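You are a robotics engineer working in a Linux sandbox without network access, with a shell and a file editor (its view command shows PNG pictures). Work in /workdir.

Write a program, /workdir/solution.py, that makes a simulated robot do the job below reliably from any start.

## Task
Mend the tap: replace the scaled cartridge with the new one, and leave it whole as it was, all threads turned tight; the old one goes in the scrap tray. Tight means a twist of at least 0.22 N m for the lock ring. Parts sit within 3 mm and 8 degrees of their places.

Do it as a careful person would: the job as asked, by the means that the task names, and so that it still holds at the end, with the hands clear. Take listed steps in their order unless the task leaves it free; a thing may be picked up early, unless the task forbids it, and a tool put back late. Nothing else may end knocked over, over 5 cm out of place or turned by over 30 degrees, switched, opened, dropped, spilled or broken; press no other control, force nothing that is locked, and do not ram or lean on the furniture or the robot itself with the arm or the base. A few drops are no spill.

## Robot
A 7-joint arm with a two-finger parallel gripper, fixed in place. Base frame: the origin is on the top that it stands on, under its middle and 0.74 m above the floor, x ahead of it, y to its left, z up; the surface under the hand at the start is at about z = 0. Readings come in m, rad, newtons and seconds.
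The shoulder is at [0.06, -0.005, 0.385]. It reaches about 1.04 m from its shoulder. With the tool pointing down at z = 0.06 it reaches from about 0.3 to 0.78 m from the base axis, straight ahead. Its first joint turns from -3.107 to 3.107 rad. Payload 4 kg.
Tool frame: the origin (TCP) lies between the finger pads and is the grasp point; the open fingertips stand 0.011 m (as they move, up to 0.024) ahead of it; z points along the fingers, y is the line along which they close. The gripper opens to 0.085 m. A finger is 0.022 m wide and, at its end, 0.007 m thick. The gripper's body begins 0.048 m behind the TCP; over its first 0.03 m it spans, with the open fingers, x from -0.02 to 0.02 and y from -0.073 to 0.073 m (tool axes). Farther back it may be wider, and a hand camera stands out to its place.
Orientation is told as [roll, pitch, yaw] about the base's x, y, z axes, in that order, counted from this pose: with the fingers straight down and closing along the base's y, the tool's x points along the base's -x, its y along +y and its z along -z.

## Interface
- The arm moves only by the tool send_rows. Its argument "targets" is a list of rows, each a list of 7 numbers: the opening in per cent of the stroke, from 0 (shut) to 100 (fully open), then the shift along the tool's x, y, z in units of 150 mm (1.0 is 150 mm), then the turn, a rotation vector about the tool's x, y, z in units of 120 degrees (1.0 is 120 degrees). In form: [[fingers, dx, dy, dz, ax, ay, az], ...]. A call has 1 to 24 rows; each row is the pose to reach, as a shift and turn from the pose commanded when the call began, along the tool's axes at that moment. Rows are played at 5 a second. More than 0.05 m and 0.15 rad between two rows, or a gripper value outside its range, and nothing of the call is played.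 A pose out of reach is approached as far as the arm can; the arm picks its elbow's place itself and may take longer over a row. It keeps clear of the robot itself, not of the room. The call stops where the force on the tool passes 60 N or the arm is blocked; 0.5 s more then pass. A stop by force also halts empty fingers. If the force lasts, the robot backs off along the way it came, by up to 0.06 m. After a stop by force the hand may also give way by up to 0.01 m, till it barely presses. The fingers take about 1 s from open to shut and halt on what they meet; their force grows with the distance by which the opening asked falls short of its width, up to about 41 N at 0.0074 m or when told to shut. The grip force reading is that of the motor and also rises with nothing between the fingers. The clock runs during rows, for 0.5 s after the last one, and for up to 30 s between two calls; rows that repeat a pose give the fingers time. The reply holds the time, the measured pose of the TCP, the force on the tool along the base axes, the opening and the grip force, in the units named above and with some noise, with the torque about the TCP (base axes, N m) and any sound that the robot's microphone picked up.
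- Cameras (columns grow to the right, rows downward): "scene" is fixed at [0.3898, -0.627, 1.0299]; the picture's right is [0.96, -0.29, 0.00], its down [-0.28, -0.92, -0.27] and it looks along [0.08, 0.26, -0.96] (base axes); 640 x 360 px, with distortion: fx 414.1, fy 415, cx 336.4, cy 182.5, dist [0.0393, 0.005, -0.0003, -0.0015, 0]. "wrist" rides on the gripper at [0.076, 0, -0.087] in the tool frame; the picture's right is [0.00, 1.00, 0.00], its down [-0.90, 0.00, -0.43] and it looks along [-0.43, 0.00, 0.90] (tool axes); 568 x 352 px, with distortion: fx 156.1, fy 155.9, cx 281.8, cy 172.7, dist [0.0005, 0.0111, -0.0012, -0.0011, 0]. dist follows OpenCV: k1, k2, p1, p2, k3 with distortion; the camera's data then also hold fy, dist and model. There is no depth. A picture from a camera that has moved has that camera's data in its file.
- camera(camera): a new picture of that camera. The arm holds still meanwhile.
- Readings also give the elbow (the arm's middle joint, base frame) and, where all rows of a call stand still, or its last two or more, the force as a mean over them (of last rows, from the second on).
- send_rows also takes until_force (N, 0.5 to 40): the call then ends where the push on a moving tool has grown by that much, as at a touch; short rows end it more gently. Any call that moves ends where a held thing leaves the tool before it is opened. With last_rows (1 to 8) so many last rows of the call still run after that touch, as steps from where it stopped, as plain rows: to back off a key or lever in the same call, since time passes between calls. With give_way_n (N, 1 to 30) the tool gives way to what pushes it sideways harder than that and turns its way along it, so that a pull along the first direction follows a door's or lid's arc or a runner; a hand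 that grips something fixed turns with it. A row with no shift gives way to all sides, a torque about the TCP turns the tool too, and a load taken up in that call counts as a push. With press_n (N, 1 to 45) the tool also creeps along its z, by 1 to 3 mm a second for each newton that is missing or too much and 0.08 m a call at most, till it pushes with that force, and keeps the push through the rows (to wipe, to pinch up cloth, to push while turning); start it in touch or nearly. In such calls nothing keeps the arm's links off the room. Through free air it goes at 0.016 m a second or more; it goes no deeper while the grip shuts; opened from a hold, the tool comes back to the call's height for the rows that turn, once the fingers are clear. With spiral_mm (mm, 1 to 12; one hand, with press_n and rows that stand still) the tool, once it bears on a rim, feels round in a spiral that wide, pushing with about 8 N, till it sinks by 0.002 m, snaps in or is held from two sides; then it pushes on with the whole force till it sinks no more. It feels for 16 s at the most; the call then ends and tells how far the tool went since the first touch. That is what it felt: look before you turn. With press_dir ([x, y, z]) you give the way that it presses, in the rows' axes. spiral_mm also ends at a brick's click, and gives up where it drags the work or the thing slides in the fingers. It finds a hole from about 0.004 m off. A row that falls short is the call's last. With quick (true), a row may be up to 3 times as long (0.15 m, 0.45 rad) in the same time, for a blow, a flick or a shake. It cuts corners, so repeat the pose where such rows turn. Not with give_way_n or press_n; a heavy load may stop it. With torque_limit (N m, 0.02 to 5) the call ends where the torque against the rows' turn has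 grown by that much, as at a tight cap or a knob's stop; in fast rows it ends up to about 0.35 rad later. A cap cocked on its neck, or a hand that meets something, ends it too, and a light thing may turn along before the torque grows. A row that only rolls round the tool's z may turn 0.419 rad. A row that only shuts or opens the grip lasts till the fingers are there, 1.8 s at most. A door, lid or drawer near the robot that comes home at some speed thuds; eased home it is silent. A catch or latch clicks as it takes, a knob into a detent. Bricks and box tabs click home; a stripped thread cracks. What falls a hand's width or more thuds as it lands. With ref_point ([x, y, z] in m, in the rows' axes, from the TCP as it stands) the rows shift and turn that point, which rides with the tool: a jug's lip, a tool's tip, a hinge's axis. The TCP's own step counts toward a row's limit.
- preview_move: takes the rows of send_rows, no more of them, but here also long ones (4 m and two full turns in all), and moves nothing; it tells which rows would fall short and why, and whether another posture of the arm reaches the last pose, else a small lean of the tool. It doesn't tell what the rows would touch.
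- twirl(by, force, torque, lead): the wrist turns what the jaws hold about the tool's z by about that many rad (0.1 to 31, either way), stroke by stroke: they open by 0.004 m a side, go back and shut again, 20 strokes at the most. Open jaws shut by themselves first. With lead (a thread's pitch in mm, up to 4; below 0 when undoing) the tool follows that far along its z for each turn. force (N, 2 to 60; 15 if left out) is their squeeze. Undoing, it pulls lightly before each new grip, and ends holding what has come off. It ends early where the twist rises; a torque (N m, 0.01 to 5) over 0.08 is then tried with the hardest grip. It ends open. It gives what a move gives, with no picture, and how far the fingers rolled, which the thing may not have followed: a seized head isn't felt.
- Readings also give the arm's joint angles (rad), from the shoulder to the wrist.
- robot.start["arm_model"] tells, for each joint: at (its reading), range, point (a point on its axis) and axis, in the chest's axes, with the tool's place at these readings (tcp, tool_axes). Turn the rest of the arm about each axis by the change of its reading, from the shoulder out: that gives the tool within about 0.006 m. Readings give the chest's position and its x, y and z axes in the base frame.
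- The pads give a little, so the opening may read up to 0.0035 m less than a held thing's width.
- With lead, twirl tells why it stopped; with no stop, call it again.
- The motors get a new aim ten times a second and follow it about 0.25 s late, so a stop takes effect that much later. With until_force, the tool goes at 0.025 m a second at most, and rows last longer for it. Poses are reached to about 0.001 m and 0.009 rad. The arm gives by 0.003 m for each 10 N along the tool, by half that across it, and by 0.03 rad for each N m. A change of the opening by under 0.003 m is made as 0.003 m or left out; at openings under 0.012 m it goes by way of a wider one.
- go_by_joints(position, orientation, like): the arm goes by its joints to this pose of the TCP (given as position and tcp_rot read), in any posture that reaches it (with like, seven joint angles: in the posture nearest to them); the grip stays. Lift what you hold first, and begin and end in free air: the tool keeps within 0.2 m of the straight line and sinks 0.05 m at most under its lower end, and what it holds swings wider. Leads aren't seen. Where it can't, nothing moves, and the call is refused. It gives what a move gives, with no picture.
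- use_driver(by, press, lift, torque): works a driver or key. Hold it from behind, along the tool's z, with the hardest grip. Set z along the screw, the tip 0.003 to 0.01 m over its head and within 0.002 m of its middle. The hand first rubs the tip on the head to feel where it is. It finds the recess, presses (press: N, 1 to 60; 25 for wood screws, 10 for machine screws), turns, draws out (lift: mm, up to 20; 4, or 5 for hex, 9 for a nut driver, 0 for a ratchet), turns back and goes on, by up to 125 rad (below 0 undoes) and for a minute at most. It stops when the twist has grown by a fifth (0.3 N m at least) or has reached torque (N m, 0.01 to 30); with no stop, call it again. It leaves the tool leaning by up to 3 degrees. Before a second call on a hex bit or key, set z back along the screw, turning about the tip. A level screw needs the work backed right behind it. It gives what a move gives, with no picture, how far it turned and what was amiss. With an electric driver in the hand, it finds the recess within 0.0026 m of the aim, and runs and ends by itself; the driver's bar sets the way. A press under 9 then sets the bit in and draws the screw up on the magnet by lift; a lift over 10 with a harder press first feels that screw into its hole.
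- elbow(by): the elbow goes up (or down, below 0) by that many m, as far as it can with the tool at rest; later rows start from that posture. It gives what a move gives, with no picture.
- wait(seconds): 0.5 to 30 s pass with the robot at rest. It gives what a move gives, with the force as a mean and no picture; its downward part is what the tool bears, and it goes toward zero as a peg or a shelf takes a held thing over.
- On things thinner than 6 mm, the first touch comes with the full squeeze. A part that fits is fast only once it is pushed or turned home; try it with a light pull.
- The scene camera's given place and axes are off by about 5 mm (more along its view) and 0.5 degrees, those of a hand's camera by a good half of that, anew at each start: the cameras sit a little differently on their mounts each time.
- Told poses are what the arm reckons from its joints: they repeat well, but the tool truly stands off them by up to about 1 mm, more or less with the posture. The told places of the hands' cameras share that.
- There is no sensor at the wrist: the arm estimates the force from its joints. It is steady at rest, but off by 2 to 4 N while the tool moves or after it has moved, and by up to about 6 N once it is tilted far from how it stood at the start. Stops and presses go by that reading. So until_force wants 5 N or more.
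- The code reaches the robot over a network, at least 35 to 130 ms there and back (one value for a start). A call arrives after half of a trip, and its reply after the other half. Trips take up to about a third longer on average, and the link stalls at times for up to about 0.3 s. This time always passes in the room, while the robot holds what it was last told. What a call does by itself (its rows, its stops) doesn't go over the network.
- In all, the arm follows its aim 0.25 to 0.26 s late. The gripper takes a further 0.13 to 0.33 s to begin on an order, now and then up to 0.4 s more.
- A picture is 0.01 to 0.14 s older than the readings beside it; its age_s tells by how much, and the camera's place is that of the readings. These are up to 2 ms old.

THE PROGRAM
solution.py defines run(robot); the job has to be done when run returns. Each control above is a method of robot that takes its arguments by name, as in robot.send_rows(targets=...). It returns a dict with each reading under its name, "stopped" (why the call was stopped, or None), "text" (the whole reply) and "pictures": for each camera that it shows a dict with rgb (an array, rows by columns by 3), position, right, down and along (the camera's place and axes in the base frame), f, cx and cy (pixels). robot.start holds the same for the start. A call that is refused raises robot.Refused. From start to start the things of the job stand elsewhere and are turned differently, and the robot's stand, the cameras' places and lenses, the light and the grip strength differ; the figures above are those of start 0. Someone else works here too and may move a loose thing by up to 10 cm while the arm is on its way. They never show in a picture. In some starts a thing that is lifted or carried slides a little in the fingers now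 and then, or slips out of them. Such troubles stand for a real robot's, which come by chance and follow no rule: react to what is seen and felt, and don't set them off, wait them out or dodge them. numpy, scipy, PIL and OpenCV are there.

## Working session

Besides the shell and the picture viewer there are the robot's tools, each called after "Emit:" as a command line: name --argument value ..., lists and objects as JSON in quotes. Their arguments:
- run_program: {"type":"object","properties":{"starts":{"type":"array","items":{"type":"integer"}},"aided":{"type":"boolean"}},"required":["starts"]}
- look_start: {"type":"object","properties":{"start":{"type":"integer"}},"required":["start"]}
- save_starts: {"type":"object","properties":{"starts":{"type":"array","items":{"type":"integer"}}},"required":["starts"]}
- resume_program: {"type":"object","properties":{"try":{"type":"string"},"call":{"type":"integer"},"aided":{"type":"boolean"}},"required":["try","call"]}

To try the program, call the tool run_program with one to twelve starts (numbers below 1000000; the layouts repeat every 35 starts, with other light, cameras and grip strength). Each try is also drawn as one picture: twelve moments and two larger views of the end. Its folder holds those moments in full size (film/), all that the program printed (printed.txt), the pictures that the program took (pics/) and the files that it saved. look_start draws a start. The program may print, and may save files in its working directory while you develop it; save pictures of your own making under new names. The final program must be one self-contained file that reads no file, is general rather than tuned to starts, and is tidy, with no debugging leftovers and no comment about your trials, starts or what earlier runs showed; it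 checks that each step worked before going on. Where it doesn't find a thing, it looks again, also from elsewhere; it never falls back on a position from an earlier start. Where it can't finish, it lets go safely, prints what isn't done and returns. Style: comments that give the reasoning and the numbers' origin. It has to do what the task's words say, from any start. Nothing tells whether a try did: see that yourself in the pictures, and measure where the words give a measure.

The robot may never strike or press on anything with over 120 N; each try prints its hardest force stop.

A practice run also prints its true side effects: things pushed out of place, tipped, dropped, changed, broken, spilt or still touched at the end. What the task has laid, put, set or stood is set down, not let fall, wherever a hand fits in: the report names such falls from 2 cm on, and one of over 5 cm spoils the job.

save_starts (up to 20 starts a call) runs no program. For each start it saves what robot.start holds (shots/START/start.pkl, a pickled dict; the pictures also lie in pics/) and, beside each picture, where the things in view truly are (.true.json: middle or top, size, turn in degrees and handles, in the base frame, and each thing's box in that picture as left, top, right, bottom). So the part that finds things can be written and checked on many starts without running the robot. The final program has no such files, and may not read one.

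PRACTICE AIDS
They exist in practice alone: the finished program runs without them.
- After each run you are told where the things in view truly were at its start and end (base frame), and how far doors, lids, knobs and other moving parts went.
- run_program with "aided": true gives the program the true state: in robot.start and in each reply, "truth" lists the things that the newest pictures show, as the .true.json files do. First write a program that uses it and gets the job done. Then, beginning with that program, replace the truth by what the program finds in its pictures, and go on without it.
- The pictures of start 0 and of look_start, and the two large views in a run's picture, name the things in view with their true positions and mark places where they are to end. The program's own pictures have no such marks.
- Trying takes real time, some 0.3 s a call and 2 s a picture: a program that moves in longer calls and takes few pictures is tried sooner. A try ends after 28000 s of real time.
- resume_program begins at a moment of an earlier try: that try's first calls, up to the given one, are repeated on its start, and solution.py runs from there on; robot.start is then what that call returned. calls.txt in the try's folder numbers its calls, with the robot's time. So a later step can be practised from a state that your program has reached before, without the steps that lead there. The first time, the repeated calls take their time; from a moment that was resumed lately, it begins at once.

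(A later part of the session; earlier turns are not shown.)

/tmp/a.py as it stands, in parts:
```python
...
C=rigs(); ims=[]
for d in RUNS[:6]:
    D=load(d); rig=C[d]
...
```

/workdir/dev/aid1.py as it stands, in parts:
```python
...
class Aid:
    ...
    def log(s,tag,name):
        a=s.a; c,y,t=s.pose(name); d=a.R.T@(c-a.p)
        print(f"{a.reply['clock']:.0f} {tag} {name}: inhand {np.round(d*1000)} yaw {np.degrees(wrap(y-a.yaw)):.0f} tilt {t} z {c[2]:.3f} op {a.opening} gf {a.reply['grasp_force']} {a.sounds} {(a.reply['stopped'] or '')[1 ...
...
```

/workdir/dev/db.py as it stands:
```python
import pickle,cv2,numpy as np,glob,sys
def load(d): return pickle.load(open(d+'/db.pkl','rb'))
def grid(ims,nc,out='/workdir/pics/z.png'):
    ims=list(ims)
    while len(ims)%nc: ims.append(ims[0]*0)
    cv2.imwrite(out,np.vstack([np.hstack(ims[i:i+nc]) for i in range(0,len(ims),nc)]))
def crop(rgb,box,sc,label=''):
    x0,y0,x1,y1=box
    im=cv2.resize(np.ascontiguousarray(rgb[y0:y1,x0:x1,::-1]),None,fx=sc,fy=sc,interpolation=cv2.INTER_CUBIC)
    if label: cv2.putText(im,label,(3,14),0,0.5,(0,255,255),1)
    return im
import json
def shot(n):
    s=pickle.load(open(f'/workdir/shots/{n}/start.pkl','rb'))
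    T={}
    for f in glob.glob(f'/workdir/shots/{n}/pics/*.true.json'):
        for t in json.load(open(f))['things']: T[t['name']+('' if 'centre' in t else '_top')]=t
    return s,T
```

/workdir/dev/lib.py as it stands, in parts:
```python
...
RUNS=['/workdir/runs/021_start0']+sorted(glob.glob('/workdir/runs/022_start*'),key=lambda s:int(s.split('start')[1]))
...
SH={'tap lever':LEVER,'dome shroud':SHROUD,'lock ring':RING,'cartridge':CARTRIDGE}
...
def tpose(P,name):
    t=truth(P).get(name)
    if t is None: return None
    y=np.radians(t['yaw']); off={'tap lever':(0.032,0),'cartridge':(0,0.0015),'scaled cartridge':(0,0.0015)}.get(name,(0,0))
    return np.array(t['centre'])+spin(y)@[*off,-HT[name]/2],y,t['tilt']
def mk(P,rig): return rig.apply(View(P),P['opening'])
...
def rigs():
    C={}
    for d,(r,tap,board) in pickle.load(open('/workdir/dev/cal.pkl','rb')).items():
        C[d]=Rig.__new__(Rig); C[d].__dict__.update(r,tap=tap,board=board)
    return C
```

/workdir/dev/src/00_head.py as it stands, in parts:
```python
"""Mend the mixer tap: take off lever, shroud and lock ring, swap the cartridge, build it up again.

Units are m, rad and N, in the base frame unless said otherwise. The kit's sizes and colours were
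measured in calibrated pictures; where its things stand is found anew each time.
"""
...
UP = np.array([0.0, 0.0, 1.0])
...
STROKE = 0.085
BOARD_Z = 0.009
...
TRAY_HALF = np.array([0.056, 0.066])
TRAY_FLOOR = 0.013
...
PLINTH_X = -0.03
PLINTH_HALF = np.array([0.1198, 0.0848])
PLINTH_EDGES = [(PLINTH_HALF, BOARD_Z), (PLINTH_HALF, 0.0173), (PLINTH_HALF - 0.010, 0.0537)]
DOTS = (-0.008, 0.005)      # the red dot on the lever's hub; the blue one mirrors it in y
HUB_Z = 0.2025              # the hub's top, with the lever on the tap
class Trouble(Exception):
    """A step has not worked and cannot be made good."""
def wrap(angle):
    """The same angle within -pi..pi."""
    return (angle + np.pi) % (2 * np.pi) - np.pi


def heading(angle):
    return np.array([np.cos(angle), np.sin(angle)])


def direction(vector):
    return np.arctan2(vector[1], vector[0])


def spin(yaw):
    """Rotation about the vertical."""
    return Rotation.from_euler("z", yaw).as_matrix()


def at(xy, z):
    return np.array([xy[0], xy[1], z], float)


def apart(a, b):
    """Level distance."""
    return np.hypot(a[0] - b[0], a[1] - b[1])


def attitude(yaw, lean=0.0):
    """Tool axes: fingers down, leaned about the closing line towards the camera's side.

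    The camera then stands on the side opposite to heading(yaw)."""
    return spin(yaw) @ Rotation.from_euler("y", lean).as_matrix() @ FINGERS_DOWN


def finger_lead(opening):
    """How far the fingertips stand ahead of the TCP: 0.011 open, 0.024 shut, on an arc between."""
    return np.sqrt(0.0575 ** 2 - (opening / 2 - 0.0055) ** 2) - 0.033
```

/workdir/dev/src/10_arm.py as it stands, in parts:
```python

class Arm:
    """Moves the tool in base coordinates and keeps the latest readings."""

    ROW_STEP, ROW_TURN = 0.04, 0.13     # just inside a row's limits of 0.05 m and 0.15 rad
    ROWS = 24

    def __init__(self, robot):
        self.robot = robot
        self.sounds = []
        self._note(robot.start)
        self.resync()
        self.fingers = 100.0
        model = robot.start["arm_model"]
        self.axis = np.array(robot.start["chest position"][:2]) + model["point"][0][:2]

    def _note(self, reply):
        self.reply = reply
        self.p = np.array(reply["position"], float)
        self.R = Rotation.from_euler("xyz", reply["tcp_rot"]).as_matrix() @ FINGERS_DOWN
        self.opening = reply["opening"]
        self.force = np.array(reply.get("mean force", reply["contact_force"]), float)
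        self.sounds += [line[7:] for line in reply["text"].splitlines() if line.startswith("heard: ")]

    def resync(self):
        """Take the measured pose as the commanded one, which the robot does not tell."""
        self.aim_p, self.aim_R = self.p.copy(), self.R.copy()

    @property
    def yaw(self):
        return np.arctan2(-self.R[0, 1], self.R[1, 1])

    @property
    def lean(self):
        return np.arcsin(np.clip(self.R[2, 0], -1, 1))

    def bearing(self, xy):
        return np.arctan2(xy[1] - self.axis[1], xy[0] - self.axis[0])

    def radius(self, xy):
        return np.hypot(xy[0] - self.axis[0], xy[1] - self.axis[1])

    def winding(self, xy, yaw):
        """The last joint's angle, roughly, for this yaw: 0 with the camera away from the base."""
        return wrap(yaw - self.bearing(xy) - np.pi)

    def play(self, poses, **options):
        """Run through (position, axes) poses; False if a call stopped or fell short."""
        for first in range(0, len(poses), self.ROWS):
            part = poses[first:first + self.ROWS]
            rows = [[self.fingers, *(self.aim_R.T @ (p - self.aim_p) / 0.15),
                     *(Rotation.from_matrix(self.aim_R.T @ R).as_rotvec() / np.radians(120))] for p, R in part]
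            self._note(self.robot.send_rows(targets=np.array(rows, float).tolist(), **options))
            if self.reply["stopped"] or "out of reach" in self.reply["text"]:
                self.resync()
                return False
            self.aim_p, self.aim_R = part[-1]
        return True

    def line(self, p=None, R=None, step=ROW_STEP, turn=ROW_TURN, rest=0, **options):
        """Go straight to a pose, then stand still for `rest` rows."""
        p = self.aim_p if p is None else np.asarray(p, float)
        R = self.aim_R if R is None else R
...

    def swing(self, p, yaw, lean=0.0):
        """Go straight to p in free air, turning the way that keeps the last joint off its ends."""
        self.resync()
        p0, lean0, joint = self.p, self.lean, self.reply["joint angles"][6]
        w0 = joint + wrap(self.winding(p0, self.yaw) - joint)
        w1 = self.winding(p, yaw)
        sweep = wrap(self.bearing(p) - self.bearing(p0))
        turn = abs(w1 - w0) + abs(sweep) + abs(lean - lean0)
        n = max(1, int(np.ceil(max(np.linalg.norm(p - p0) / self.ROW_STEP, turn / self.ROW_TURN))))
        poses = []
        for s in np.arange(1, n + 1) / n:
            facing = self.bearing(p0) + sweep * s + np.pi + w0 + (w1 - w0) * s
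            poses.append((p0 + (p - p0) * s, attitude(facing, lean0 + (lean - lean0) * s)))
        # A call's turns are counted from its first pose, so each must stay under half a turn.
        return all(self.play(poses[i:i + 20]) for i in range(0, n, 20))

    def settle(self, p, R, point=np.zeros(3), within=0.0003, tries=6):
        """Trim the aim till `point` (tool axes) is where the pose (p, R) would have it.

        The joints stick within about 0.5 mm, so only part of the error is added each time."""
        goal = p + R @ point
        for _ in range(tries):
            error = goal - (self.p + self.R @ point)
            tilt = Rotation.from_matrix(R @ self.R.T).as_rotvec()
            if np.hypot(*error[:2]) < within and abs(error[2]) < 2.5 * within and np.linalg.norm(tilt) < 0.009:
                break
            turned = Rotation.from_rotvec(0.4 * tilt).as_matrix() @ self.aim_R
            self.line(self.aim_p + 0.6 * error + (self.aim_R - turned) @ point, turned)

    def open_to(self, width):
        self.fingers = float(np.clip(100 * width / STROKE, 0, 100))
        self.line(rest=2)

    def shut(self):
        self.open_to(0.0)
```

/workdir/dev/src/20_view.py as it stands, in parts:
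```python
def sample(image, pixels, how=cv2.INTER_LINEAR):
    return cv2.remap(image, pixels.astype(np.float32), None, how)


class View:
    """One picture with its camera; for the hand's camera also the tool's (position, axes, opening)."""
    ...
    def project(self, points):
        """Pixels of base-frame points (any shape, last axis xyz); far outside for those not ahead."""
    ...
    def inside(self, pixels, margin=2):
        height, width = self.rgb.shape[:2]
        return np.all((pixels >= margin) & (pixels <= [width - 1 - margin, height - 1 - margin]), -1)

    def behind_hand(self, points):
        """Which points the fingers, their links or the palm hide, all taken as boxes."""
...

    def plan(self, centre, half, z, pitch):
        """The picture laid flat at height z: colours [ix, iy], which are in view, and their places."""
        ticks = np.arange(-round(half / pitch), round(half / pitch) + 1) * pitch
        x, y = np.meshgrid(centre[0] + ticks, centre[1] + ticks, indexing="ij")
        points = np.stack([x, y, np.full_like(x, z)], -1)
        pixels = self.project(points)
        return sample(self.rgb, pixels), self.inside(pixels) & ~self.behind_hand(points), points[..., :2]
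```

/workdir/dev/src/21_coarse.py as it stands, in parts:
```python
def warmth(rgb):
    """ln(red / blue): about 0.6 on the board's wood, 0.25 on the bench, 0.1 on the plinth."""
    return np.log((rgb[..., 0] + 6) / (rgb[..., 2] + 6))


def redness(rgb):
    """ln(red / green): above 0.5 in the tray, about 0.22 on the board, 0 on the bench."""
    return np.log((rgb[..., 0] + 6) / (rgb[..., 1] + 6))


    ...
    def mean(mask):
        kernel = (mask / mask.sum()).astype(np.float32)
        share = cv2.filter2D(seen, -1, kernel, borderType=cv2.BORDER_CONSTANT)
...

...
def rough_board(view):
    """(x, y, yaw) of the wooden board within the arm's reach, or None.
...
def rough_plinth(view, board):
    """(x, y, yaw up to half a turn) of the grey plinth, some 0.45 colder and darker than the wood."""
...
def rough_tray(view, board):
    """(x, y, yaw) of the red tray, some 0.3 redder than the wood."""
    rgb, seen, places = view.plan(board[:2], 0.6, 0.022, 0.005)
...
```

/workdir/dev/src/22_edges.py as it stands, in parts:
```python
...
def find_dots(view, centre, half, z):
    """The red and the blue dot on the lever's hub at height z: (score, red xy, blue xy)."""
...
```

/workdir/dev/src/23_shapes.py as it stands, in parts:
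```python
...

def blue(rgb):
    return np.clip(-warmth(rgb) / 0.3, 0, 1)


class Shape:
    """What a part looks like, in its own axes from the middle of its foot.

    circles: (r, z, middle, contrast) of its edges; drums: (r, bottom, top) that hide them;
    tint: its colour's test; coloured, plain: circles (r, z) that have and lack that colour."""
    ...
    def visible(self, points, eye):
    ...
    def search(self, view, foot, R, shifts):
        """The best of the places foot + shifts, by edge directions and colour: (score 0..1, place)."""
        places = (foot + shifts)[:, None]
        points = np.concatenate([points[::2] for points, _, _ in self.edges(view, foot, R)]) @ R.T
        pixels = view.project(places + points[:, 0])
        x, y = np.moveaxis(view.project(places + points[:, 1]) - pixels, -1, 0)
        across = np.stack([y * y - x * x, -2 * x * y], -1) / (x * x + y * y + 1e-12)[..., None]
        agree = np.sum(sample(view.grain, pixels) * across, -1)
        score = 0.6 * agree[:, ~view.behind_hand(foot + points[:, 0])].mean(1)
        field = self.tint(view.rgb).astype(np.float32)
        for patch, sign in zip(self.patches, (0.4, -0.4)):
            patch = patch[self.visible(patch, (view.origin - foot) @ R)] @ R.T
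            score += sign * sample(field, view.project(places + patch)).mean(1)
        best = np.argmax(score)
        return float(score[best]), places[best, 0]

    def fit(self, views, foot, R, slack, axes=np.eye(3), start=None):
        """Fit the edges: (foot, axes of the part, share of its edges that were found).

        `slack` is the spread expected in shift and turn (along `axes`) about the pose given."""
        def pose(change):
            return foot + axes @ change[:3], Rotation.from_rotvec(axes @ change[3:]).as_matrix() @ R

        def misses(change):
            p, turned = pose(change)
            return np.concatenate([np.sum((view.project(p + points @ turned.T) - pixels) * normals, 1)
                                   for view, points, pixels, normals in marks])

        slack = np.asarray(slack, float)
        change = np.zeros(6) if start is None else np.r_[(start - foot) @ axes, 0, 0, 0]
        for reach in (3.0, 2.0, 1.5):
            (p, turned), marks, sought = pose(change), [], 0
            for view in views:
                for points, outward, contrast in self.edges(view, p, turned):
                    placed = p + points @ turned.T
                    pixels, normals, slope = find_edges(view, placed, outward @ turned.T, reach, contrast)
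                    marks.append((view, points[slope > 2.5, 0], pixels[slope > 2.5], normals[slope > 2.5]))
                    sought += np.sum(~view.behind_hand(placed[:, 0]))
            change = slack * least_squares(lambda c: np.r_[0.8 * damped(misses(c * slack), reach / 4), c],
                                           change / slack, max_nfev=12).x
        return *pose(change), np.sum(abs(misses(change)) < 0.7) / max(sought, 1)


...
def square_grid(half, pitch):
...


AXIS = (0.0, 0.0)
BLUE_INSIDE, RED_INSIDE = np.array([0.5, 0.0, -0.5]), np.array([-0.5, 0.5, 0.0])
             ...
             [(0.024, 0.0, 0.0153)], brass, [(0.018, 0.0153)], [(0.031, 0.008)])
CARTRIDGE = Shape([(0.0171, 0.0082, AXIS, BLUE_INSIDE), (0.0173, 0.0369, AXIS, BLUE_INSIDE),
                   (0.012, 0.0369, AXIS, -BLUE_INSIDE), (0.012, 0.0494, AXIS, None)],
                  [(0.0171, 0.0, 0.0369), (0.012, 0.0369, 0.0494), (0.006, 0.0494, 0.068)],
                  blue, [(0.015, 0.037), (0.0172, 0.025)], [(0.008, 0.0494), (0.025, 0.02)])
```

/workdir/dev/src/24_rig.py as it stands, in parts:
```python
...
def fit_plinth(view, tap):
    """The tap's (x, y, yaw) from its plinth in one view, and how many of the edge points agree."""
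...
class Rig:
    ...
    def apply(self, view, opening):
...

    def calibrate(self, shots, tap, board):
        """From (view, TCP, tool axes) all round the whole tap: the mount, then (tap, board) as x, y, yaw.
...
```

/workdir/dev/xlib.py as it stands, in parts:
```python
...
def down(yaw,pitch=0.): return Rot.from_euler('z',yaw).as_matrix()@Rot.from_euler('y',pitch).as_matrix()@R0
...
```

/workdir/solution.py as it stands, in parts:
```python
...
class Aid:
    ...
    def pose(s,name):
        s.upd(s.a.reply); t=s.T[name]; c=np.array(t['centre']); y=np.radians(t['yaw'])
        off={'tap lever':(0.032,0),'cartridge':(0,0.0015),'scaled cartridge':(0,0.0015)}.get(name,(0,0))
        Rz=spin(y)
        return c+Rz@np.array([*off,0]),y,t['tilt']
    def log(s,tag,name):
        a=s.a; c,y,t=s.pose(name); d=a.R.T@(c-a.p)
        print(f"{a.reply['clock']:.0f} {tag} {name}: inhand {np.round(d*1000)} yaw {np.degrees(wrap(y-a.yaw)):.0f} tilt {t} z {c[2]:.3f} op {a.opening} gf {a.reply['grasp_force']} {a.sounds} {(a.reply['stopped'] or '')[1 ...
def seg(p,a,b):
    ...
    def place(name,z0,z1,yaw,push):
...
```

View /workdir/pics/z.png

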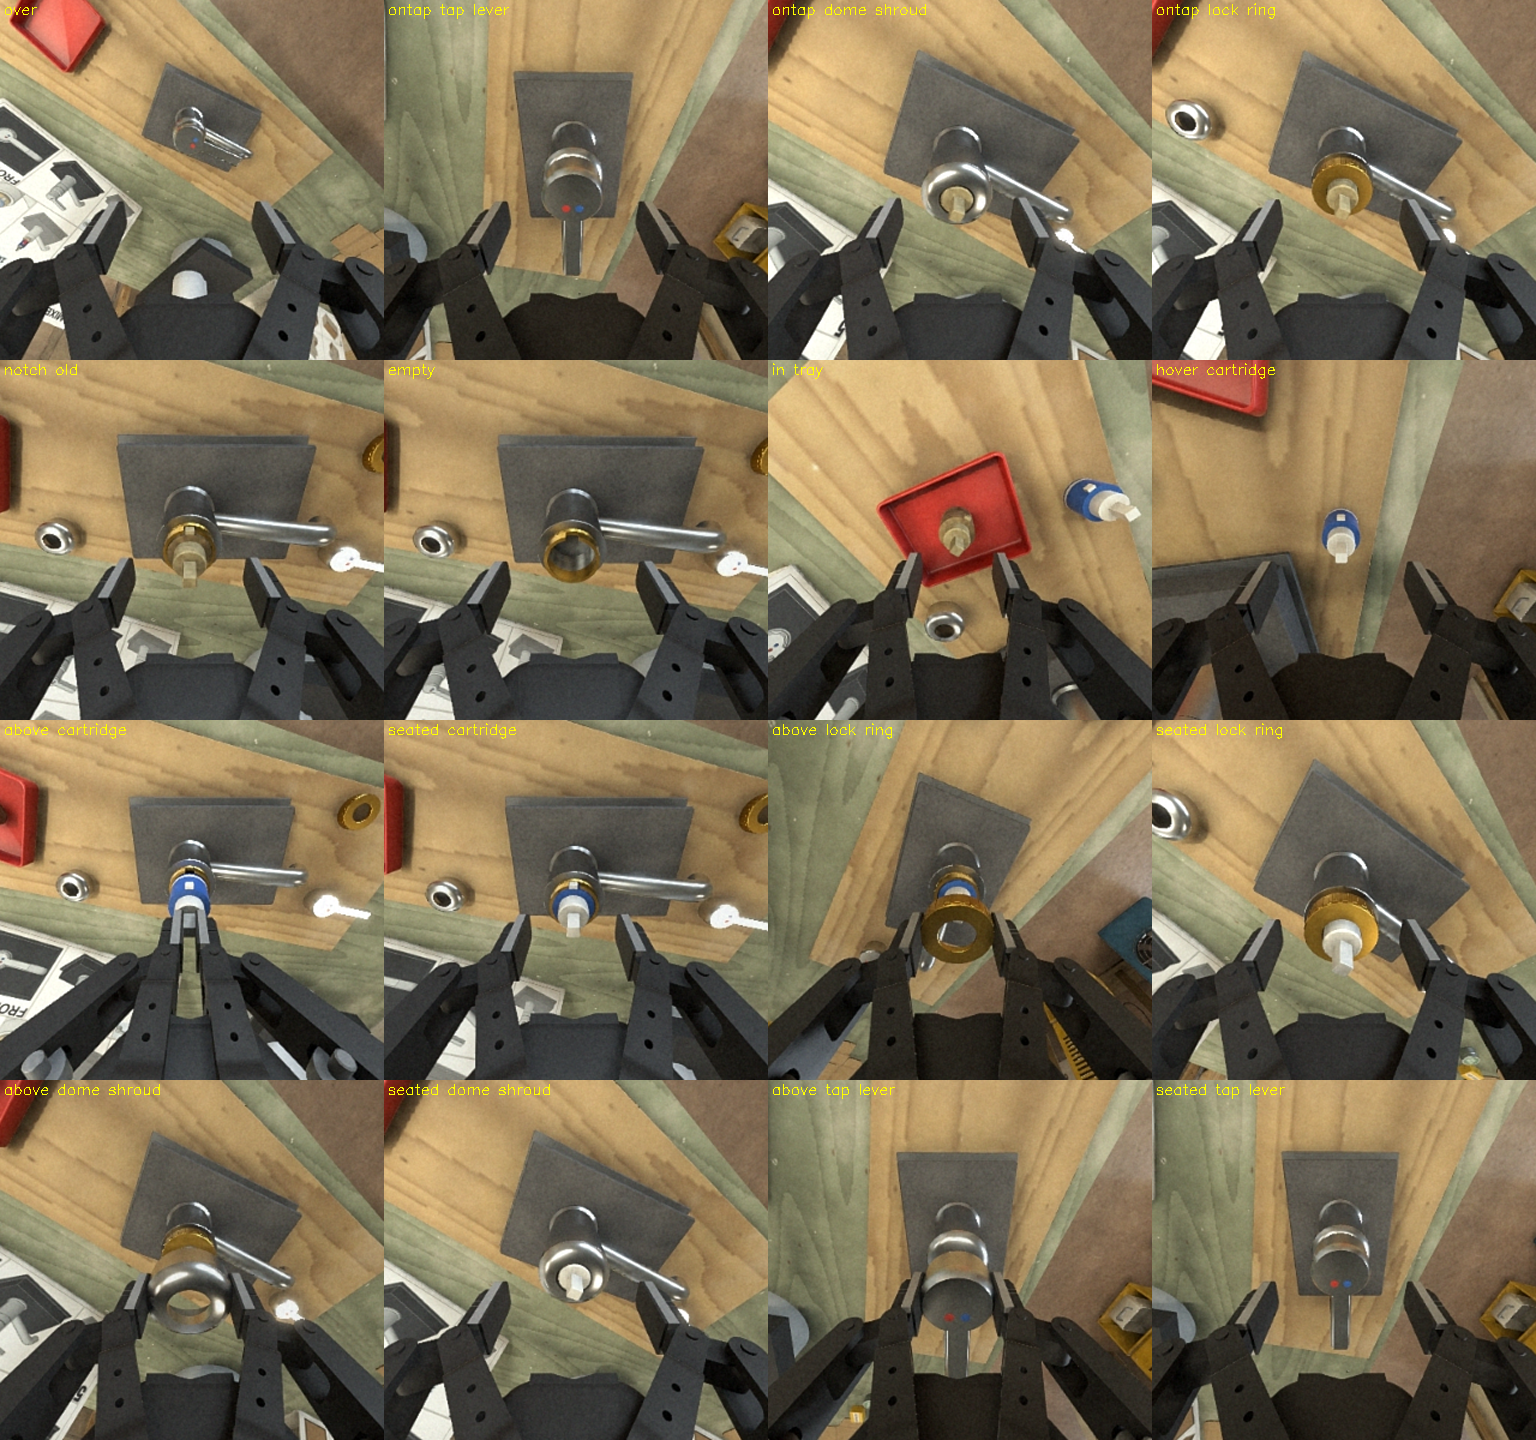

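```bash
cd /workdir && sed -i 's/for d in RUNS\[:6\]:/for d in [RUNS[i] for i in (0,2,3,4,5,6)]:/; s/        P=\[P for P in D if P\[.tag.\]==tag\]\[-1\]; v=mk(P,rig); f,y,t=tpose(P,.tap lever.)/        if not [P for P in D if P["tag"]==tag]: continue\n&/' /tmp/a.py && python3 /tmp/a.py | sed 's/array//g; s/, dtype=float32//g' | tail -12
```

```text
notch old (([108.,  90.,  57.]), 0.59, 0.17) (([134., 116.,  78.]), 0.51, 0.14) (([102.,  80.,  44.]), 0.76, 0.23)
in tray (([154., 120.,  79.]), 0.63, 0.24) (([164., 145.,  98.]), 0.49, 0.12) (([123.,  86.,  59.]), 0.68, 0.34)
notch old (([75., 60., 38.]), 0.61, 0.21) (([85., 73., 49.]), 0.51, 0.15) (([104.,  78.,  33.]), 1.04, 0.27)
in tray (([115.,  91.,  59.]), 0.62, 0.23) (([153., 132.,  93.]), 0.48, 0.14) (([127.,  92.,  63.]), 0.65, 0.31)
notch old (([92., 69., 41.]), 0.74, 0.27) (([93., 73., 49.]), 0.59, 0.22) (([106.,  83.,  36.]), 0.98, 0.24)
in tray (([181., 132.,  87.]), 0.7, 0.31) (([219., 179., 122.]), 0.56, 0.2) (([151.,  82.,  50.]), 1.03, 0.58)
notch old (([76., 55., 32.]), 0.76, 0.29) (([86., 67., 42.]), 0.65, 0.23) (([71., 51., 16.]), 1.26, 0.3)
in tray (([133.,  97.,  59.]), 0.76, 0.3) (([164., 131.,  84.]), 0.64, 0.22) (([112.,  60.,  35.]), 1.05, 0.57)
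notch old (([91., 75., 50.]), 0.55, 0.19) (([97., 84., 58.]), 0.48, 0.13) (([116.,  93.,  45.]), 0.87, 0.21)
in tray (([157., 130.,  89.]), 0.54, 0.18) (([180., 162., 118.]), 0.41, 0.1) (([129.,  92.,  61.]), 0.7, 0.32)
notch old (([75., 58., 36.]), 0.66, 0.24) (([82., 68., 45.]), 0.56, 0.17) (([84., 60., 23.]), 1.13, 0.32)
in tray (([149., 115.,  77.]), 0.63, 0.24) (([163., 138.,  96.]), 0.51, 0.16) (([108.,  68.,  44.]), 0.82, 0.44)
```

View /workdir/pics/z.png

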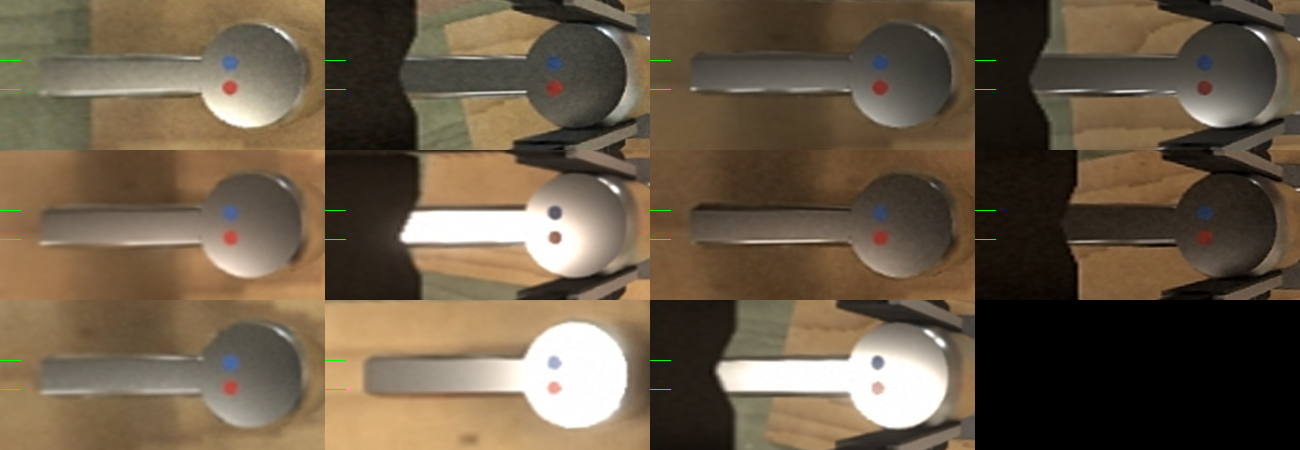

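```bash
cd /workdir && python3 - <<'E'
import re
p='dev/src/23_shapes.py'; s=open(p).read()
s=s.replace('''        pixels = view.project(places + points[:, 0])
        x, y = np.moveaxis(view.project(places + points[:, 1]) - pixels, -1, 0)
        across = np.stack([y * y - x * x, -2 * x * y], -1) / (x * x + y * y + 1e-12)[..., None]
        agree = np.sum(sample(view.grain, pixels) * across, -1)
        score = 0.6 * agree[:, ~view.behind_hand(foot + points[:, 0])].mean(1)
''','''        points = points[~view.behind_hand(foot + points[:, 0])]
        score = 0.6 * view.agreement(places + points[:, 0], places + points[:, 1]).sum(1) / max(len(points), 1)
''')
s=s.replace('''    def fit(self, views, foot, R, slack, axes=np.eye(3), start=None):
        """Fit the edges: (foot, axes of the part, share of its edges that were found).

        `slack` is the spread expected in shift and turn (along `axes`) about the pose given."""
        def pose(change):
            return foot + axes @ change[:3], Rotation.from_rotvec(axes @ change[3:]).as_matrix() @ R
''','''    def fit(self, views, foot, R, slack, axes=np.eye(3), pivot=0.0):
        """Fit the edges: (foot, axes of the part, share of its edges that were found).

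        `slack` is the spread expected about the pose given, in shift and in turn along `axes`.
        The part turns about the point at the height `pivot` over its foot."""
        def pose(change):
            turned = Rotation.from_rotvec(axes @ change[3:]).as_matrix() @ R
            return foot + axes @ change[:3] + pivot * (R - turned)[:, 2], turned
''')
s=s.replace('''        slack = np.asarray(slack, float)
        change = np.zeros(6) if start is None else np.r_[(start - foot) @ axes, 0, 0, 0]
''','''        slack, change = np.asarray(slack, float), np.zeros(6)
''')
s=s.replace('''def blue(rgb):
    return np.clip(-warmth(rgb) / 0.3, 0, 1)
''','''def blue(rgb):
    return np.clip(-warmth(rgb) / 0.3, 0, 1)


def tan(rgb):
    """1 on the old cartridge's scale, and on wood too; 0 on the plinth and in the tray."""
    return np.clip((warmth(rgb) - 0.25) / 0.15, 0, 1) * np.clip((0.55 - redness(rgb)) / 0.15, 0, 1)
''')
s=s[:s.index('CARTRIDGE = Shape')]+'''CARTRIDGE = Shape([(0.0171, 0.0082, AXIS, BLUE_INSIDE), (0.0173, 0.0369, AXIS, BLUE_INSIDE),
                   (0.012, 0.0369, AXIS, -BLUE_INSIDE), (0.012, 0.0494, AXIS, None)],
                  [(0.0171, 0.0, 0.0369), (0.012, 0.0369, 0.0494), (0.006, 0.0494, 0.068)],
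                  blue, [(0.015, 0.037), (0.0172, 0.025)], [(0.008, 0.0494), (0.025, 0.02)])
SCALED = Shape([(r, z, middle, None) for r, z, middle, _ in CARTRIDGE.circles], CARTRIDGE.drums,
               tan, [(0.015, 0.037), (0.009, 0.0494)], [(0.027, 0.02)])
# In the tap only the cartridge's top shows, inside the neck.
SUNK = Shape(CARTRIDGE.circles[1:], CARTRIDGE.drums, blue, [(0.015, 0.037)], [(0.009, 0.0494), (0.022, 0.035)])
NECK = Shape([(0.0178, 0.0125, AXIS, None), (0.0206, 0.0125, AXIS, None)], [(0.0206, 0.0, 0.0125)],
             brass, [(0.0192, 0.0125)], [(0.012, 0.0125), (0.029, 0.0125)])


def turned_copies(points, foot, R, turns):
    """A part's points for each of these turns about its own axis: (turn, point, xyz)."""
    return foot + np.einsum("ij,tjk,nk->tni", R, spin(turns), points)


def handle_turn(views, foot, R, turns):
    """(score, turn) that fits the edges of the lever's handle; unlike its dots they outlast glare."""
    edges = np.array([(x, y, 0.0295) for x in np.arange(-0.075, -0.025, 0.003) for y in (-0.0075, 0.0075)])
    points, onward = turned_copies(edges, foot, R, turns), turned_copies(edges + [1e-4, 0, 0], foot, R, turns)
    total = count = 0
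    for view in views:
        seen = view.inside(view.project(points)) & ~view.behind_hand(points)
        total, count = total + np.sum(view.agreement(points, onward) * seen, 1), count + seen.sum(1)
    return crest(turns, total / np.maximum(count, len(edges) / 2))


def lug_turn(views, foot, R, turns):
    """(score, turn) that fits the white lug at the cartridge's -y.

    In the lesser of red and blue it is twice as bright as the wood or the blue body beside it."""
    lug = np.array([(x, -r, z) for x in (-0.002, 0.0, 0.002) for r, z in ((0.0186, 0.031), (0.0198, 0.031))])
    best = np.zeros(len(turns))
    for view in views:
        white = np.log(np.minimum(view.rgb[..., 0], view.rgb[..., 2]) + 20)
        levels, seen = [], True
        for aside in (0.0, -0.42, 0.42):
            points = turned_copies(lug, foot, R, turns + aside)
            levels.append(sample(white, view.project(points)).mean(1))
            clear = CARTRIDGE.visible((points.reshape(-1, 3) - foot) @ R, (view.origin - foot) @ R)
            seen &= np.all(clear.reshape(len(turns), -1) & ~view.behind_hand(points), 1)
        best = np.maximum(best, np.where(seen, levels[0] - np.maximum(*levels[1:]), 0))
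    return crest(turns, best)


def crest(turns, scores):
    """The top score and the middle of the hump that it stands on."""
    top = np.argmax(scores)
    offsets = wrap(turns - turns[top])
    weights = np.maximum(scores - 0.6 * scores[top], 0) * (abs(offsets) < 0.25) + 1e-9 * (offsets == 0)
    return float(scores[top]), turns[top] + weights @ offsets / weights.sum()
'''
open(p,'w').write(s)
p='dev/src/20_view.py'; s=open(p).read()
s=s.replace('''    def plan(self''','''    def agreement(self, points, onward):
        """How well the edge at each point runs towards its neighbour: 1 along, -1 across, 0 for no edge."""
        pixels = self.project(points)
        x, y = np.moveaxis(self.project(onward) - pixels, -1, 0)
        across = np.stack([y * y - x * x, -2 * x * y], -1) / (x * x + y * y + 1e-12)[..., None]
        return np.sum(sample(self.grain, pixels) * across, -1)

    def plan(self''')
open(p,'w').write(s)
E
cat > /tmp/a.py <<'E'
exec(open('/workdir/dev/lib.py').read())
C=rigs(); ALL=np.radians(np.arange(-180,180,.5))
for d in RUNS:
    D=load(d); rig=C[d]; o=[]
    for name,fn in (('tap lever',handle_turn),('cartridge',lug_turn)):
      o=[]
      for P in D:
        if not P['tag'].endswith(name) or 'scaled' in P['tag'] or P['tag'].startswith(('tap ','left','grip')): continue
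        tp=tpose(P,name)
        if tp is None: continue
        v=mk(P,rig); f,y,t=tp
        sh=SH[name] if not (name=='cartridge' and P['tag'].startswith('seated')) else SUNK
        sc,f=sh.search(v,f,spin(y),square_grid(.004,.001))
        f,R,share=sh.fit([v],f,spin(y),[.002,.002,.0005,1e-4,1e-4,1e-4])
        s,tn=fn([v],f,R,ALL); o.append(f"{P['tag'][:3]} {s:.2f}/{np.degrees(tn):.0f}")
      print(d[-7:],' | '.join(o))
E
python3 /tmp/a.py
```

```text
_start0 ont 0.86/-0 | hel 0.54/-1 | hov 0.83/0 | hig 0.89/-1 | hov 0.74/0 | hov 0.71/-0 | aro 0.54/1 | abo 0.55/-0 | sea 0.84/-0
_start0 hig 0.40/-1 | hov 0.43/0 | hov 0.46/-1 | aro 0.41/-0 | hel 0.02/-41 | hov 0.48/-0 | hig 0.51/0 | hov 0.70/-0 | hov 0.77/0 | aro 0.72/-1 | abo 1.04/-0 | sea 0.61/-0
_start1 ont 0.94/-1 | hel 0.78/0 | hov 0.61/1
_start1 hig 0.41/0 | hov 0.20/-161 | hov 0.16/-162 | aro 0.25/-164 | hel 0.00/-180
_start2 ont 0.79/0 | hel 0.64/1 | hov 0.78/1 | hig 0.87/-1 | hov 0.72/1 | hov 0.68/1 | aro 0.67/1 | abo 0.68/-0 | sea 0.73/0
_start2 hig 0.17/-2 | hov 0.42/-3 | hov 0.18/146 | aro 0.20/142 | hel 0.01/-176 | hov 0.11/144 | hig 0.19/-4 | hov 0.33/4 | hov 0.32/5 | aro 0.12/9 | abo 0.15/136 | sea 0.05/67
_start3 ont 0.96/-1 | hel 0.53/1 | hov 0.76/-1 | hig 0.91/-0 | hov 0.78/-0 | hov 0.76/-1 | aro 0.48/0 | abo 0.67/-0 | sea 0.97/-1
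_start3 hig 0.40/-1 | hov 0.56/-0 | hov 0.53/-0 | aro 0.51/-1 | abo 0.66/-1 | sea 0.38/-0
_start4 ont 0.87/0 | hel 0.41/1 | hov 0.79/-0 | hig 0.82/0 | hov 0.76/-1 | hov 0.80/-0 | aro 0.38/-2 | abo 0.44/1 | sea 0.89/1
_start4 hig 0.46/1 | hov 0.54/-0 | hov 0.58/-1 | aro 0.45/-1 | hel 0.40/1 | hov 0.61/-0 | hig 0.60/0 | hov 0.56/1 | hov 0.51/0 | aro 0.54/0 | abo 0.58/1 | sea 0.22/2
_start6 ont 0.93/-1 | hel 0.67/-0 | hov 0.79/1
_start6 hig 0.33/-1 | hov 0.46/-1 | hov 0.45/-1 | aro 0.14/-139 | hel 0.00/-180 | hov 0.43/-0 | hig 0.27/-0 | hov 0.30/1 | hov 0.31/0 | aro 0.65/0 | abo 0.58/-30
start11 ont 0.95/0 | hel 0.60/-0 | hov 0.91/-0 | hig 0.97/-0 | hov 0.92/-0 | hov 0.92/-0 | aro 0.61/-0 | abo 0.68/-0 | sea 0.97/-0
start11 hig 0.50/-1 | hov 0.68/-0 | hov 0.65/-0 | aro 0.74/-0 | abo 0.67/0 | sea 0.32/-1
start12 ont 0.95/-0 | hel 0.44/-0 | hov 0.70/0 | hig 0.88/-2 | hov 0.69/-0 | hov 0.74/0 | aro 0.48/0 | abo 0.69/-0 | sea 0.96/-0
start12 hig 0.06/-176 | hov 0.00/-180 | hov 0.00/-180 | aro 0.00/-180 | abo 0.24/48 | sea 0.12/110
start15 ont 0.84/0 | hel 0.58/-1 | hov 0.80/0 | hig 0.89/-0 | hov 0.76/-1 | hov 0.78/-0 | aro 0.54/0 | abo 0.59/0 | sea 0.89/-0
start15 hig 0.59/1 | hov 0.12/-164 | hov 0.06/-99 | aro 0.15/-165 | hel 0.14/-120 | hov 0.05/-100 | hig 0.33/3 | hov 0.20/-140 | hov 0.14/-139 | aro 0.18/-143 | abo 0.65/-146 | sea 0.21/-29
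start18 ont 0.86/0 | hel 0.79/0 | hov 0.89/0 | hig 0.84/-1 | hov 0.90/0 | hov 0.83/0 | aro 0.86/-0 | abo 0.90/-1 | sea 0.87/-0
start18 hig 0.52/-2 | hov 0.39/4 | hov 0.39/4 | aro 0.15/8 | abo 0.17/136 | sea 0.22/70
start21 ont 0.90/0 | hel 0.88/1 | hov 0.88/-0 | hig 0.97/0 | hov 0.88/-0 | hov 0.88/-0 | aro 0.77/0 | abo 0.93/0 | sea 0.92/0
start21 hig 0.22/-4 | hov 0.00/-180 | hov 0.00/-180 | aro 0.01/35 | abo 0.16/137 | sea 0.11/90
start25 ont 0.92/-0 | hel 0.72/0 | hov 0.85/-0 | hig 0.98/0 | hov 0.85/0 | hov 0.86/-0 | aro 0.62/-1 | abo 0.77/1 | sea 0.93/-0
start25 hig 0.48/-3 | hov 0.35/6 | hov 0.42/5 | aro 0.27/8 | abo 0.13/140 | sea 0.24/98
start32 ont 0.83/0 | hel 0.84/0 | hov 0.70/1 | hig 0.76/1 | hov 0.78/1 | hov 0.79/1 | aro 0.83/0 | abo 0.78/0 | sea 0.87/-0
start32 hig 0.37/0 | hov 0.66/-2 | hov 0.64/-2 | aro 0.37/7 | hel 0.04/88 | hov 0.36/-0 | hig 0.29/5 | hov 0.41/8 | hov 0.39/7 | aro 0.18/11 | abo 0.33/47 | sea 0.15/111
```

```bash
cd /workdir && df -h . | tail -1 && cat runs/022_start1/pics/$(ls runs/022_start1/pics | grep wrist.json | sed -n 3p) | cut -c1-700; echo; ls runs/022_start1/pics | head -5; python3 - <<'E'
p='dev/src/00_head.py'; s=open(p).read()
s=s.replace('''PLINTH_EDGES = [(PLINTH_HALF, BOARD_Z), (PLINTH_HALF, 0.0173), (PLINTH_HALF - 0.010, 0.0537)]
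''','''PLINTH_TOP = 0.0537
PLINTH_EDGES = [(PLINTH_HALF, BOARD_Z), (PLINTH_HALF, 0.0173), (PLINTH_HALF - 0.010, PLINTH_TOP)]
BODY_TOP, NECK_TOP = 0.145, 0.1575
''')
s=s.replace('''def finger_lead(''','''def yaw_of(R):
    return np.arctan2(-R[0, 1], R[1, 1])


def lean_of(R):
    return np.arcsin(np.clip(R[2, 0], -1, 1))


def around(count):
    """So many angles, evenly round the circle."""
    return wrap(np.arange(count) * 2 * np.pi / count)


def finger_lead(''')
open(p,'w').write(s)

p='dev/src/10_arm.py'; s=open(p).read()
s=s.replace('''        model = robot.start["arm_model"]
        self.axis = np.array(robot.start["chest position"][:2]) + model["point"][0][:2]
''','''        # The second joint is as high as the chest, and within 6 mm of the first joint's axis.
        self.shoulder = robot.start["chest position"] + at(robot.start["arm_model"]["point"][0], 0)
''')
s=s.replace('''        self.force = np.array(reply.get("mean force", reply["contact_force"]), float)
''','')
a=s.index('    @property\n    def yaw'); b=s.index('    def play(')
s=s[:a]+'''    def bearing(self, xy):
        return direction(xy[:2] - self.shoulder[:2])

    def radius(self, xy):
        return apart(xy, self.shoulder)

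    def winding(self, p, R):
        """The last joint's angle, roughly, in this pose: 0 with the camera away from the base."""
        return wrap(yaw_of(R) - self.bearing(p) - np.pi)

    def wound(self, xy, winding=0.0, lean=0.0):
        """The tool's axes for this winding at this place."""
        return attitude(self.bearing(xy) + np.pi + winding, lean)

    def ease(self, p, R):
        """0 in the arm's best posture, less towards its limits and -inf beyond; it adds to room in m.

        The wrist lies 0.31 behind the TCP and gets from 0.27 to 0.715 from the shoulder; the last
        joint has about 2.5 rad to spare each way. The pose must be reached from travelling height too."""
        spans = [np.linalg.norm(at(p, z) - 0.3096 * R[:, 2] - self.shoulder) for z in (p[2], TRAVEL_Z)]
        winding = abs(self.winding(p, R))
        if min(spans) < 0.29 or max(spans) > 0.708 or winding > 2.5:
            return -np.inf
        return -0.002 * winding ** 2 - 0.04 * abs(lean_of(R)) - 0.2 * max(0.35 - min(spans), max(spans) - 0.69, 0)

'''+s[b:]
a=s.index('    def swing('); b=s.index('    def settle(')
s=s[:a]+'''    def route(self, p0, p1, R):
        """Poses on an arc round the base, turning to R the way that keeps the last joint off its ends."""
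        joint = self.reply["joint angles"][6]
        winding = joint + wrap(self.winding(p0, self.R) - joint)
        start = np.array([self.radius(p0), self.bearing(p0), p0[2], winding, lean_of(self.R)])
        change = [self.radius(p1), self.bearing(p1), p1[2], self.winding(p1, R), lean_of(R)] - start
        length = np.linalg.norm(change[:3] * [1, max(self.radius(p0), self.radius(p1)), 1])
        n = max(1, int(np.ceil(max(length / self.ROW_STEP, abs(change[[1, 3, 4]]).sum() / self.ROW_TURN))))
        return [(at(self.shoulder[:2] + radius * heading(bearing), z), attitude(bearing + np.pi + winding, lean))
                for radius, bearing, z, winding, lean in start + np.outer(np.arange(1, n + 1) / n, change)]

'''+s[b:]
s=s.replace('''    ROW_STEP, ROW_TURN = 0.04, 0.13     # just inside a row's limits of 0.05 m and 0.15 rad
    ROWS = 24
''','''    ROW_STEP, ROW_TURN = 0.04, 0.13     # just inside a row's limits of 0.05 m and 0.15 rad
    ROWS = 24                           # so a call turns less than half a turn, as its rows must
''')
s=s.replace('''    def open_to(self''','''    def feel(self, depth, force, step=0.001):
        """Go down till the push has grown by `force`; False if nothing was met within `depth`.

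        A stop takes 0.25 s to act, in which rows of 1 mm add about 4 N."""
        return not self.rise(-depth, step=step, until_force=force)

    @property
    def twist(self):
        """The torque (N m) against a clockwise turn, as the mean of its reading and of how far the arm gives."""
        lag = Rotation.from_matrix(self.R @ self.aim_R.T).as_rotvec()[2]
        return (lag / 0.03 + self.reply["moment"][2]) / 2

    def open_to(self''')
s=s.replace('''

    def shut(self):
        self.open_to(0.0)
''','\n')
s=s.replace('''

class Arm:''','''

TRAVEL_Z = 0.26     # from this height any part in the hand passes over the tap


class Arm:''',1)
open(p,'w').write(s)
E
cat > dev/src/30_bench.py <<'E'


@dataclass(eq=False)
class Part:
    """One of the tap's parts. Heights on the tap are those of its foot."""
    name: str
    shape: Shape
    radius: float
    height: float
    width: float                # the opening that reads when it is gripped
    tips: float                 # how far over its foot the fingertips grip it
    sides: int                  # in how many directions it can be gripped
    entry: float                # from here down it is a close fit on the tap
    seat: float                 # here it is home
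    proud: float = 0.0          # by this much it rests higher till it is snapped or screwed home
    pointer: object = None      # finds its yaw, unless it is round
    handle: float = 0.0         # length of its handle along -x
    foot: np.ndarray = None
    yaw: float = 0.0
    on_tap: bool = True

    @property
    def wide(self):
        """An opening that passes it with 12 mm to spare on each side."""
        return 2 * self.radius + 0.024

    def grasp(self, foot, R):
        """The TCP for a grip with these tool axes: the pads meet the part's axis 8 mm from their tips,
        and the lower corner of a leaning finger, 11 mm off its middle, is at the height `tips`."""
        lean = abs(lean_of(R))
        pads = foot + UP * (self.tips + 0.011 * np.sin(lean) + 0.008 * np.cos(lean))
        return pads - (finger_lead(self.width) - 0.008) * R[:, 2]


@dataclass
class Hold:
    """A part in the fingers: its foot and its axes in the tool's."""
    part: Part
    foot: np.ndarray
    axes: np.ndarray

    def pose(self, foot, yaw):
        """The tool's pose that has the part upright at this place and yaw."""
        R = spin(yaw) @ self.axes.T
        return foot - R @ self.foot, R


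def hand_posts(opening, hold=None):
    """The hand and its load as upright posts: the middle of each one's lower end (tool axes), its radius."""
    posts = [(0, 0, -0.048, 0.045), (0.076, 0, -0.07, 0.035), (0.07, 0, -0.15, 0.045)]     # palm and camera
    for side in (-1, 1):
        posts += [(0, side * (opening / 2 + 0.0035), finger_lead(opening), 0.012),
                  (0, side * (opening / 2 + 0.014), -0.008, 0.016), (0, side * 0.055, -0.035, 0.022)]
    if hold:
        posts.append((*hold.foot, hold.part.radius))
        posts += [(*(hold.foot + hold.axes @ [-x, 0, 0.02]), 0.012) for x in np.arange(0.035, hold.part.handle, 0.02)]
    return np.array(posts, float)


class Bench:
    """What stands where; the board, the tap and the tray as (x, y, yaw)."""

    def __init__(self, parts):
        self.parts = parts
        self.board = self.tap = self.tray = None

    def spot(self, along, across):
        return self.board[:2] + spin(self.board[2])[:2, :2] @ [along, across]

    def blocks(self, but=None):
        """All that stands up from the board as rounded blocks: x, y, yaw, half sizes, rounding, top."""
        axis, yaw = self.tap[:2], self.tap[2]
        blocks = [(*(axis + PLINTH_X * heading(yaw)), yaw, *PLINTH_HALF, 0, PLINTH_TOP),
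                  (*(axis - 0.07 * heading(yaw)), yaw, 0.07, 0, 0.025, NECK_TOP)]       # column and spout
        if self.tray is not None:
            blocks.append((*self.tray, TRAY_HALF[1], TRAY_HALF[1], 0, 0.04))
        for part in self.parts:
            if part is not but and part.foot is not None:
                top, half = part.foot[2] + part.height, part.handle / 2
                blocks += [(*part.foot[:2], 0, 0, 0, part.radius, top),
                           (*(part.foot[:2] - half * heading(part.yaw)), part.yaw, half, 0, 0.008, top)]
        return np.array(blocks, float)

    def room(self, p, R, posts, blocks):
        """The least gap between these posts, with the tool in this pose, and the blocks."""
        x, y, z = (p + posts[:, :3] @ R.T).T[..., None]
        radius = posts[:, 3:]
        low = z - radius * abs(R[2, 0])
        bx, by, yaw, length, width, rounding, top = blocks.T
        along = abs((x - bx) * np.cos(yaw) + (y - by) * np.sin(yaw)) - length
        across = abs((y - by) * np.cos(yaw) - (x - bx) * np.sin(yaw)) - width
        gaps = np.maximum(np.hypot(np.maximum(along, 0), np.maximum(across, 0)) - rounding - radius, low - top)
        # Beside the board the leaflet, 0.265 high, leans away from 0.19 off its middle line; other things lie lower.
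        aside = abs((y - self.board[1]) * np.cos(self.board[2]) - (x - self.board[0]) * np.sin(self.board[2]))
        return min(gaps.min(), np.maximum(0.19 + 0.3 * low - aside - radius, low - 0.27).min())

    def ground(self, places):
        """The height of what a loose part would stand on at these places."""
        tap = (places[..., :2] - self.tap[:2]) @ spin(self.tap[2])[:2, :2] - [PLINTH_X, 0]
        z = np.where(np.all(abs(tap) < PLINTH_HALF - 0.01, -1), PLINTH_TOP, BOARD_Z)
        if self.tray is not None:
            z = np.where(np.linalg.norm(places[..., :2] - self.tray[:2], axis=-1) < TRAY_HALF[0], TRAY_FLOOR, z)
        return z

    def tap_top(self):
        return max([NECK_TOP] + [part.foot[2] + part.height for part in self.parts
                                 if part.on_tap and part.foot is not None])
E
cat > dev/src/40_hand.py <<'E'


SEEN = 0.5          # a part scores 0.55 to 0.95 in a search, other things stay below
FITS = 0.4          # of a part's edges 0.5 and more are found where it is, 0.36 at most elsewhere
ALL_TURNS = around(720)
UPRIGHT = [0.003, 0.003, 0.003, 1e-4, 1e-4, 1e-4]   # slack of a fit that only shifts the part


def pick(options, score, what):
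    """The option that scores best; none may be out of reach."""
    scores = [score(*option) for option in options]
    if max(scores) == -np.inf:
        raise Trouble(f"the hand cannot get at {what}")
    return options[int(np.argmax(scores))]


class Hand:
    """Goes about the bench, looks, takes parts up and stands them down."""

    def __init__(self, robot, bench):
        self.robot, self.bench, self.arm = robot, bench, Arm(robot)
        self.rig = Rig(View(robot.start["pictures"]["wrist"]), self.arm.p, self.arm.R)
        self.hold = None

    def look(self):
        return self.rig.apply(View(self.robot.camera(camera="wrist")["pictures"]["wrist"]), self.arm.opening)

    def comfort(self, p, R, posts, blocks, enough=0.025):
        """How well a pose suits: the room round the hand, up to `enough`, and the arm's ease."""
        ease = self.arm.ease(p, R)
        room = self.bench.room(p, R, posts, blocks) if ease > -np.inf else 0.0
        return min(room, enough) + ease if room > 0 else -np.inf

    def go(self, p, R):
        """Up, across at the lowest height that clears everything, and down to this pose."""
        arm = self.arm
        arm.resync()
        level = max(arm.p[2], p[2])
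        if self.bench.tap is not None:
            posts, blocks = hand_posts(arm.opening, self.hold), self.bench.blocks()
            while level < TRAVEL_Z and any(self.bench.room(*pose, posts, blocks) < 0.018
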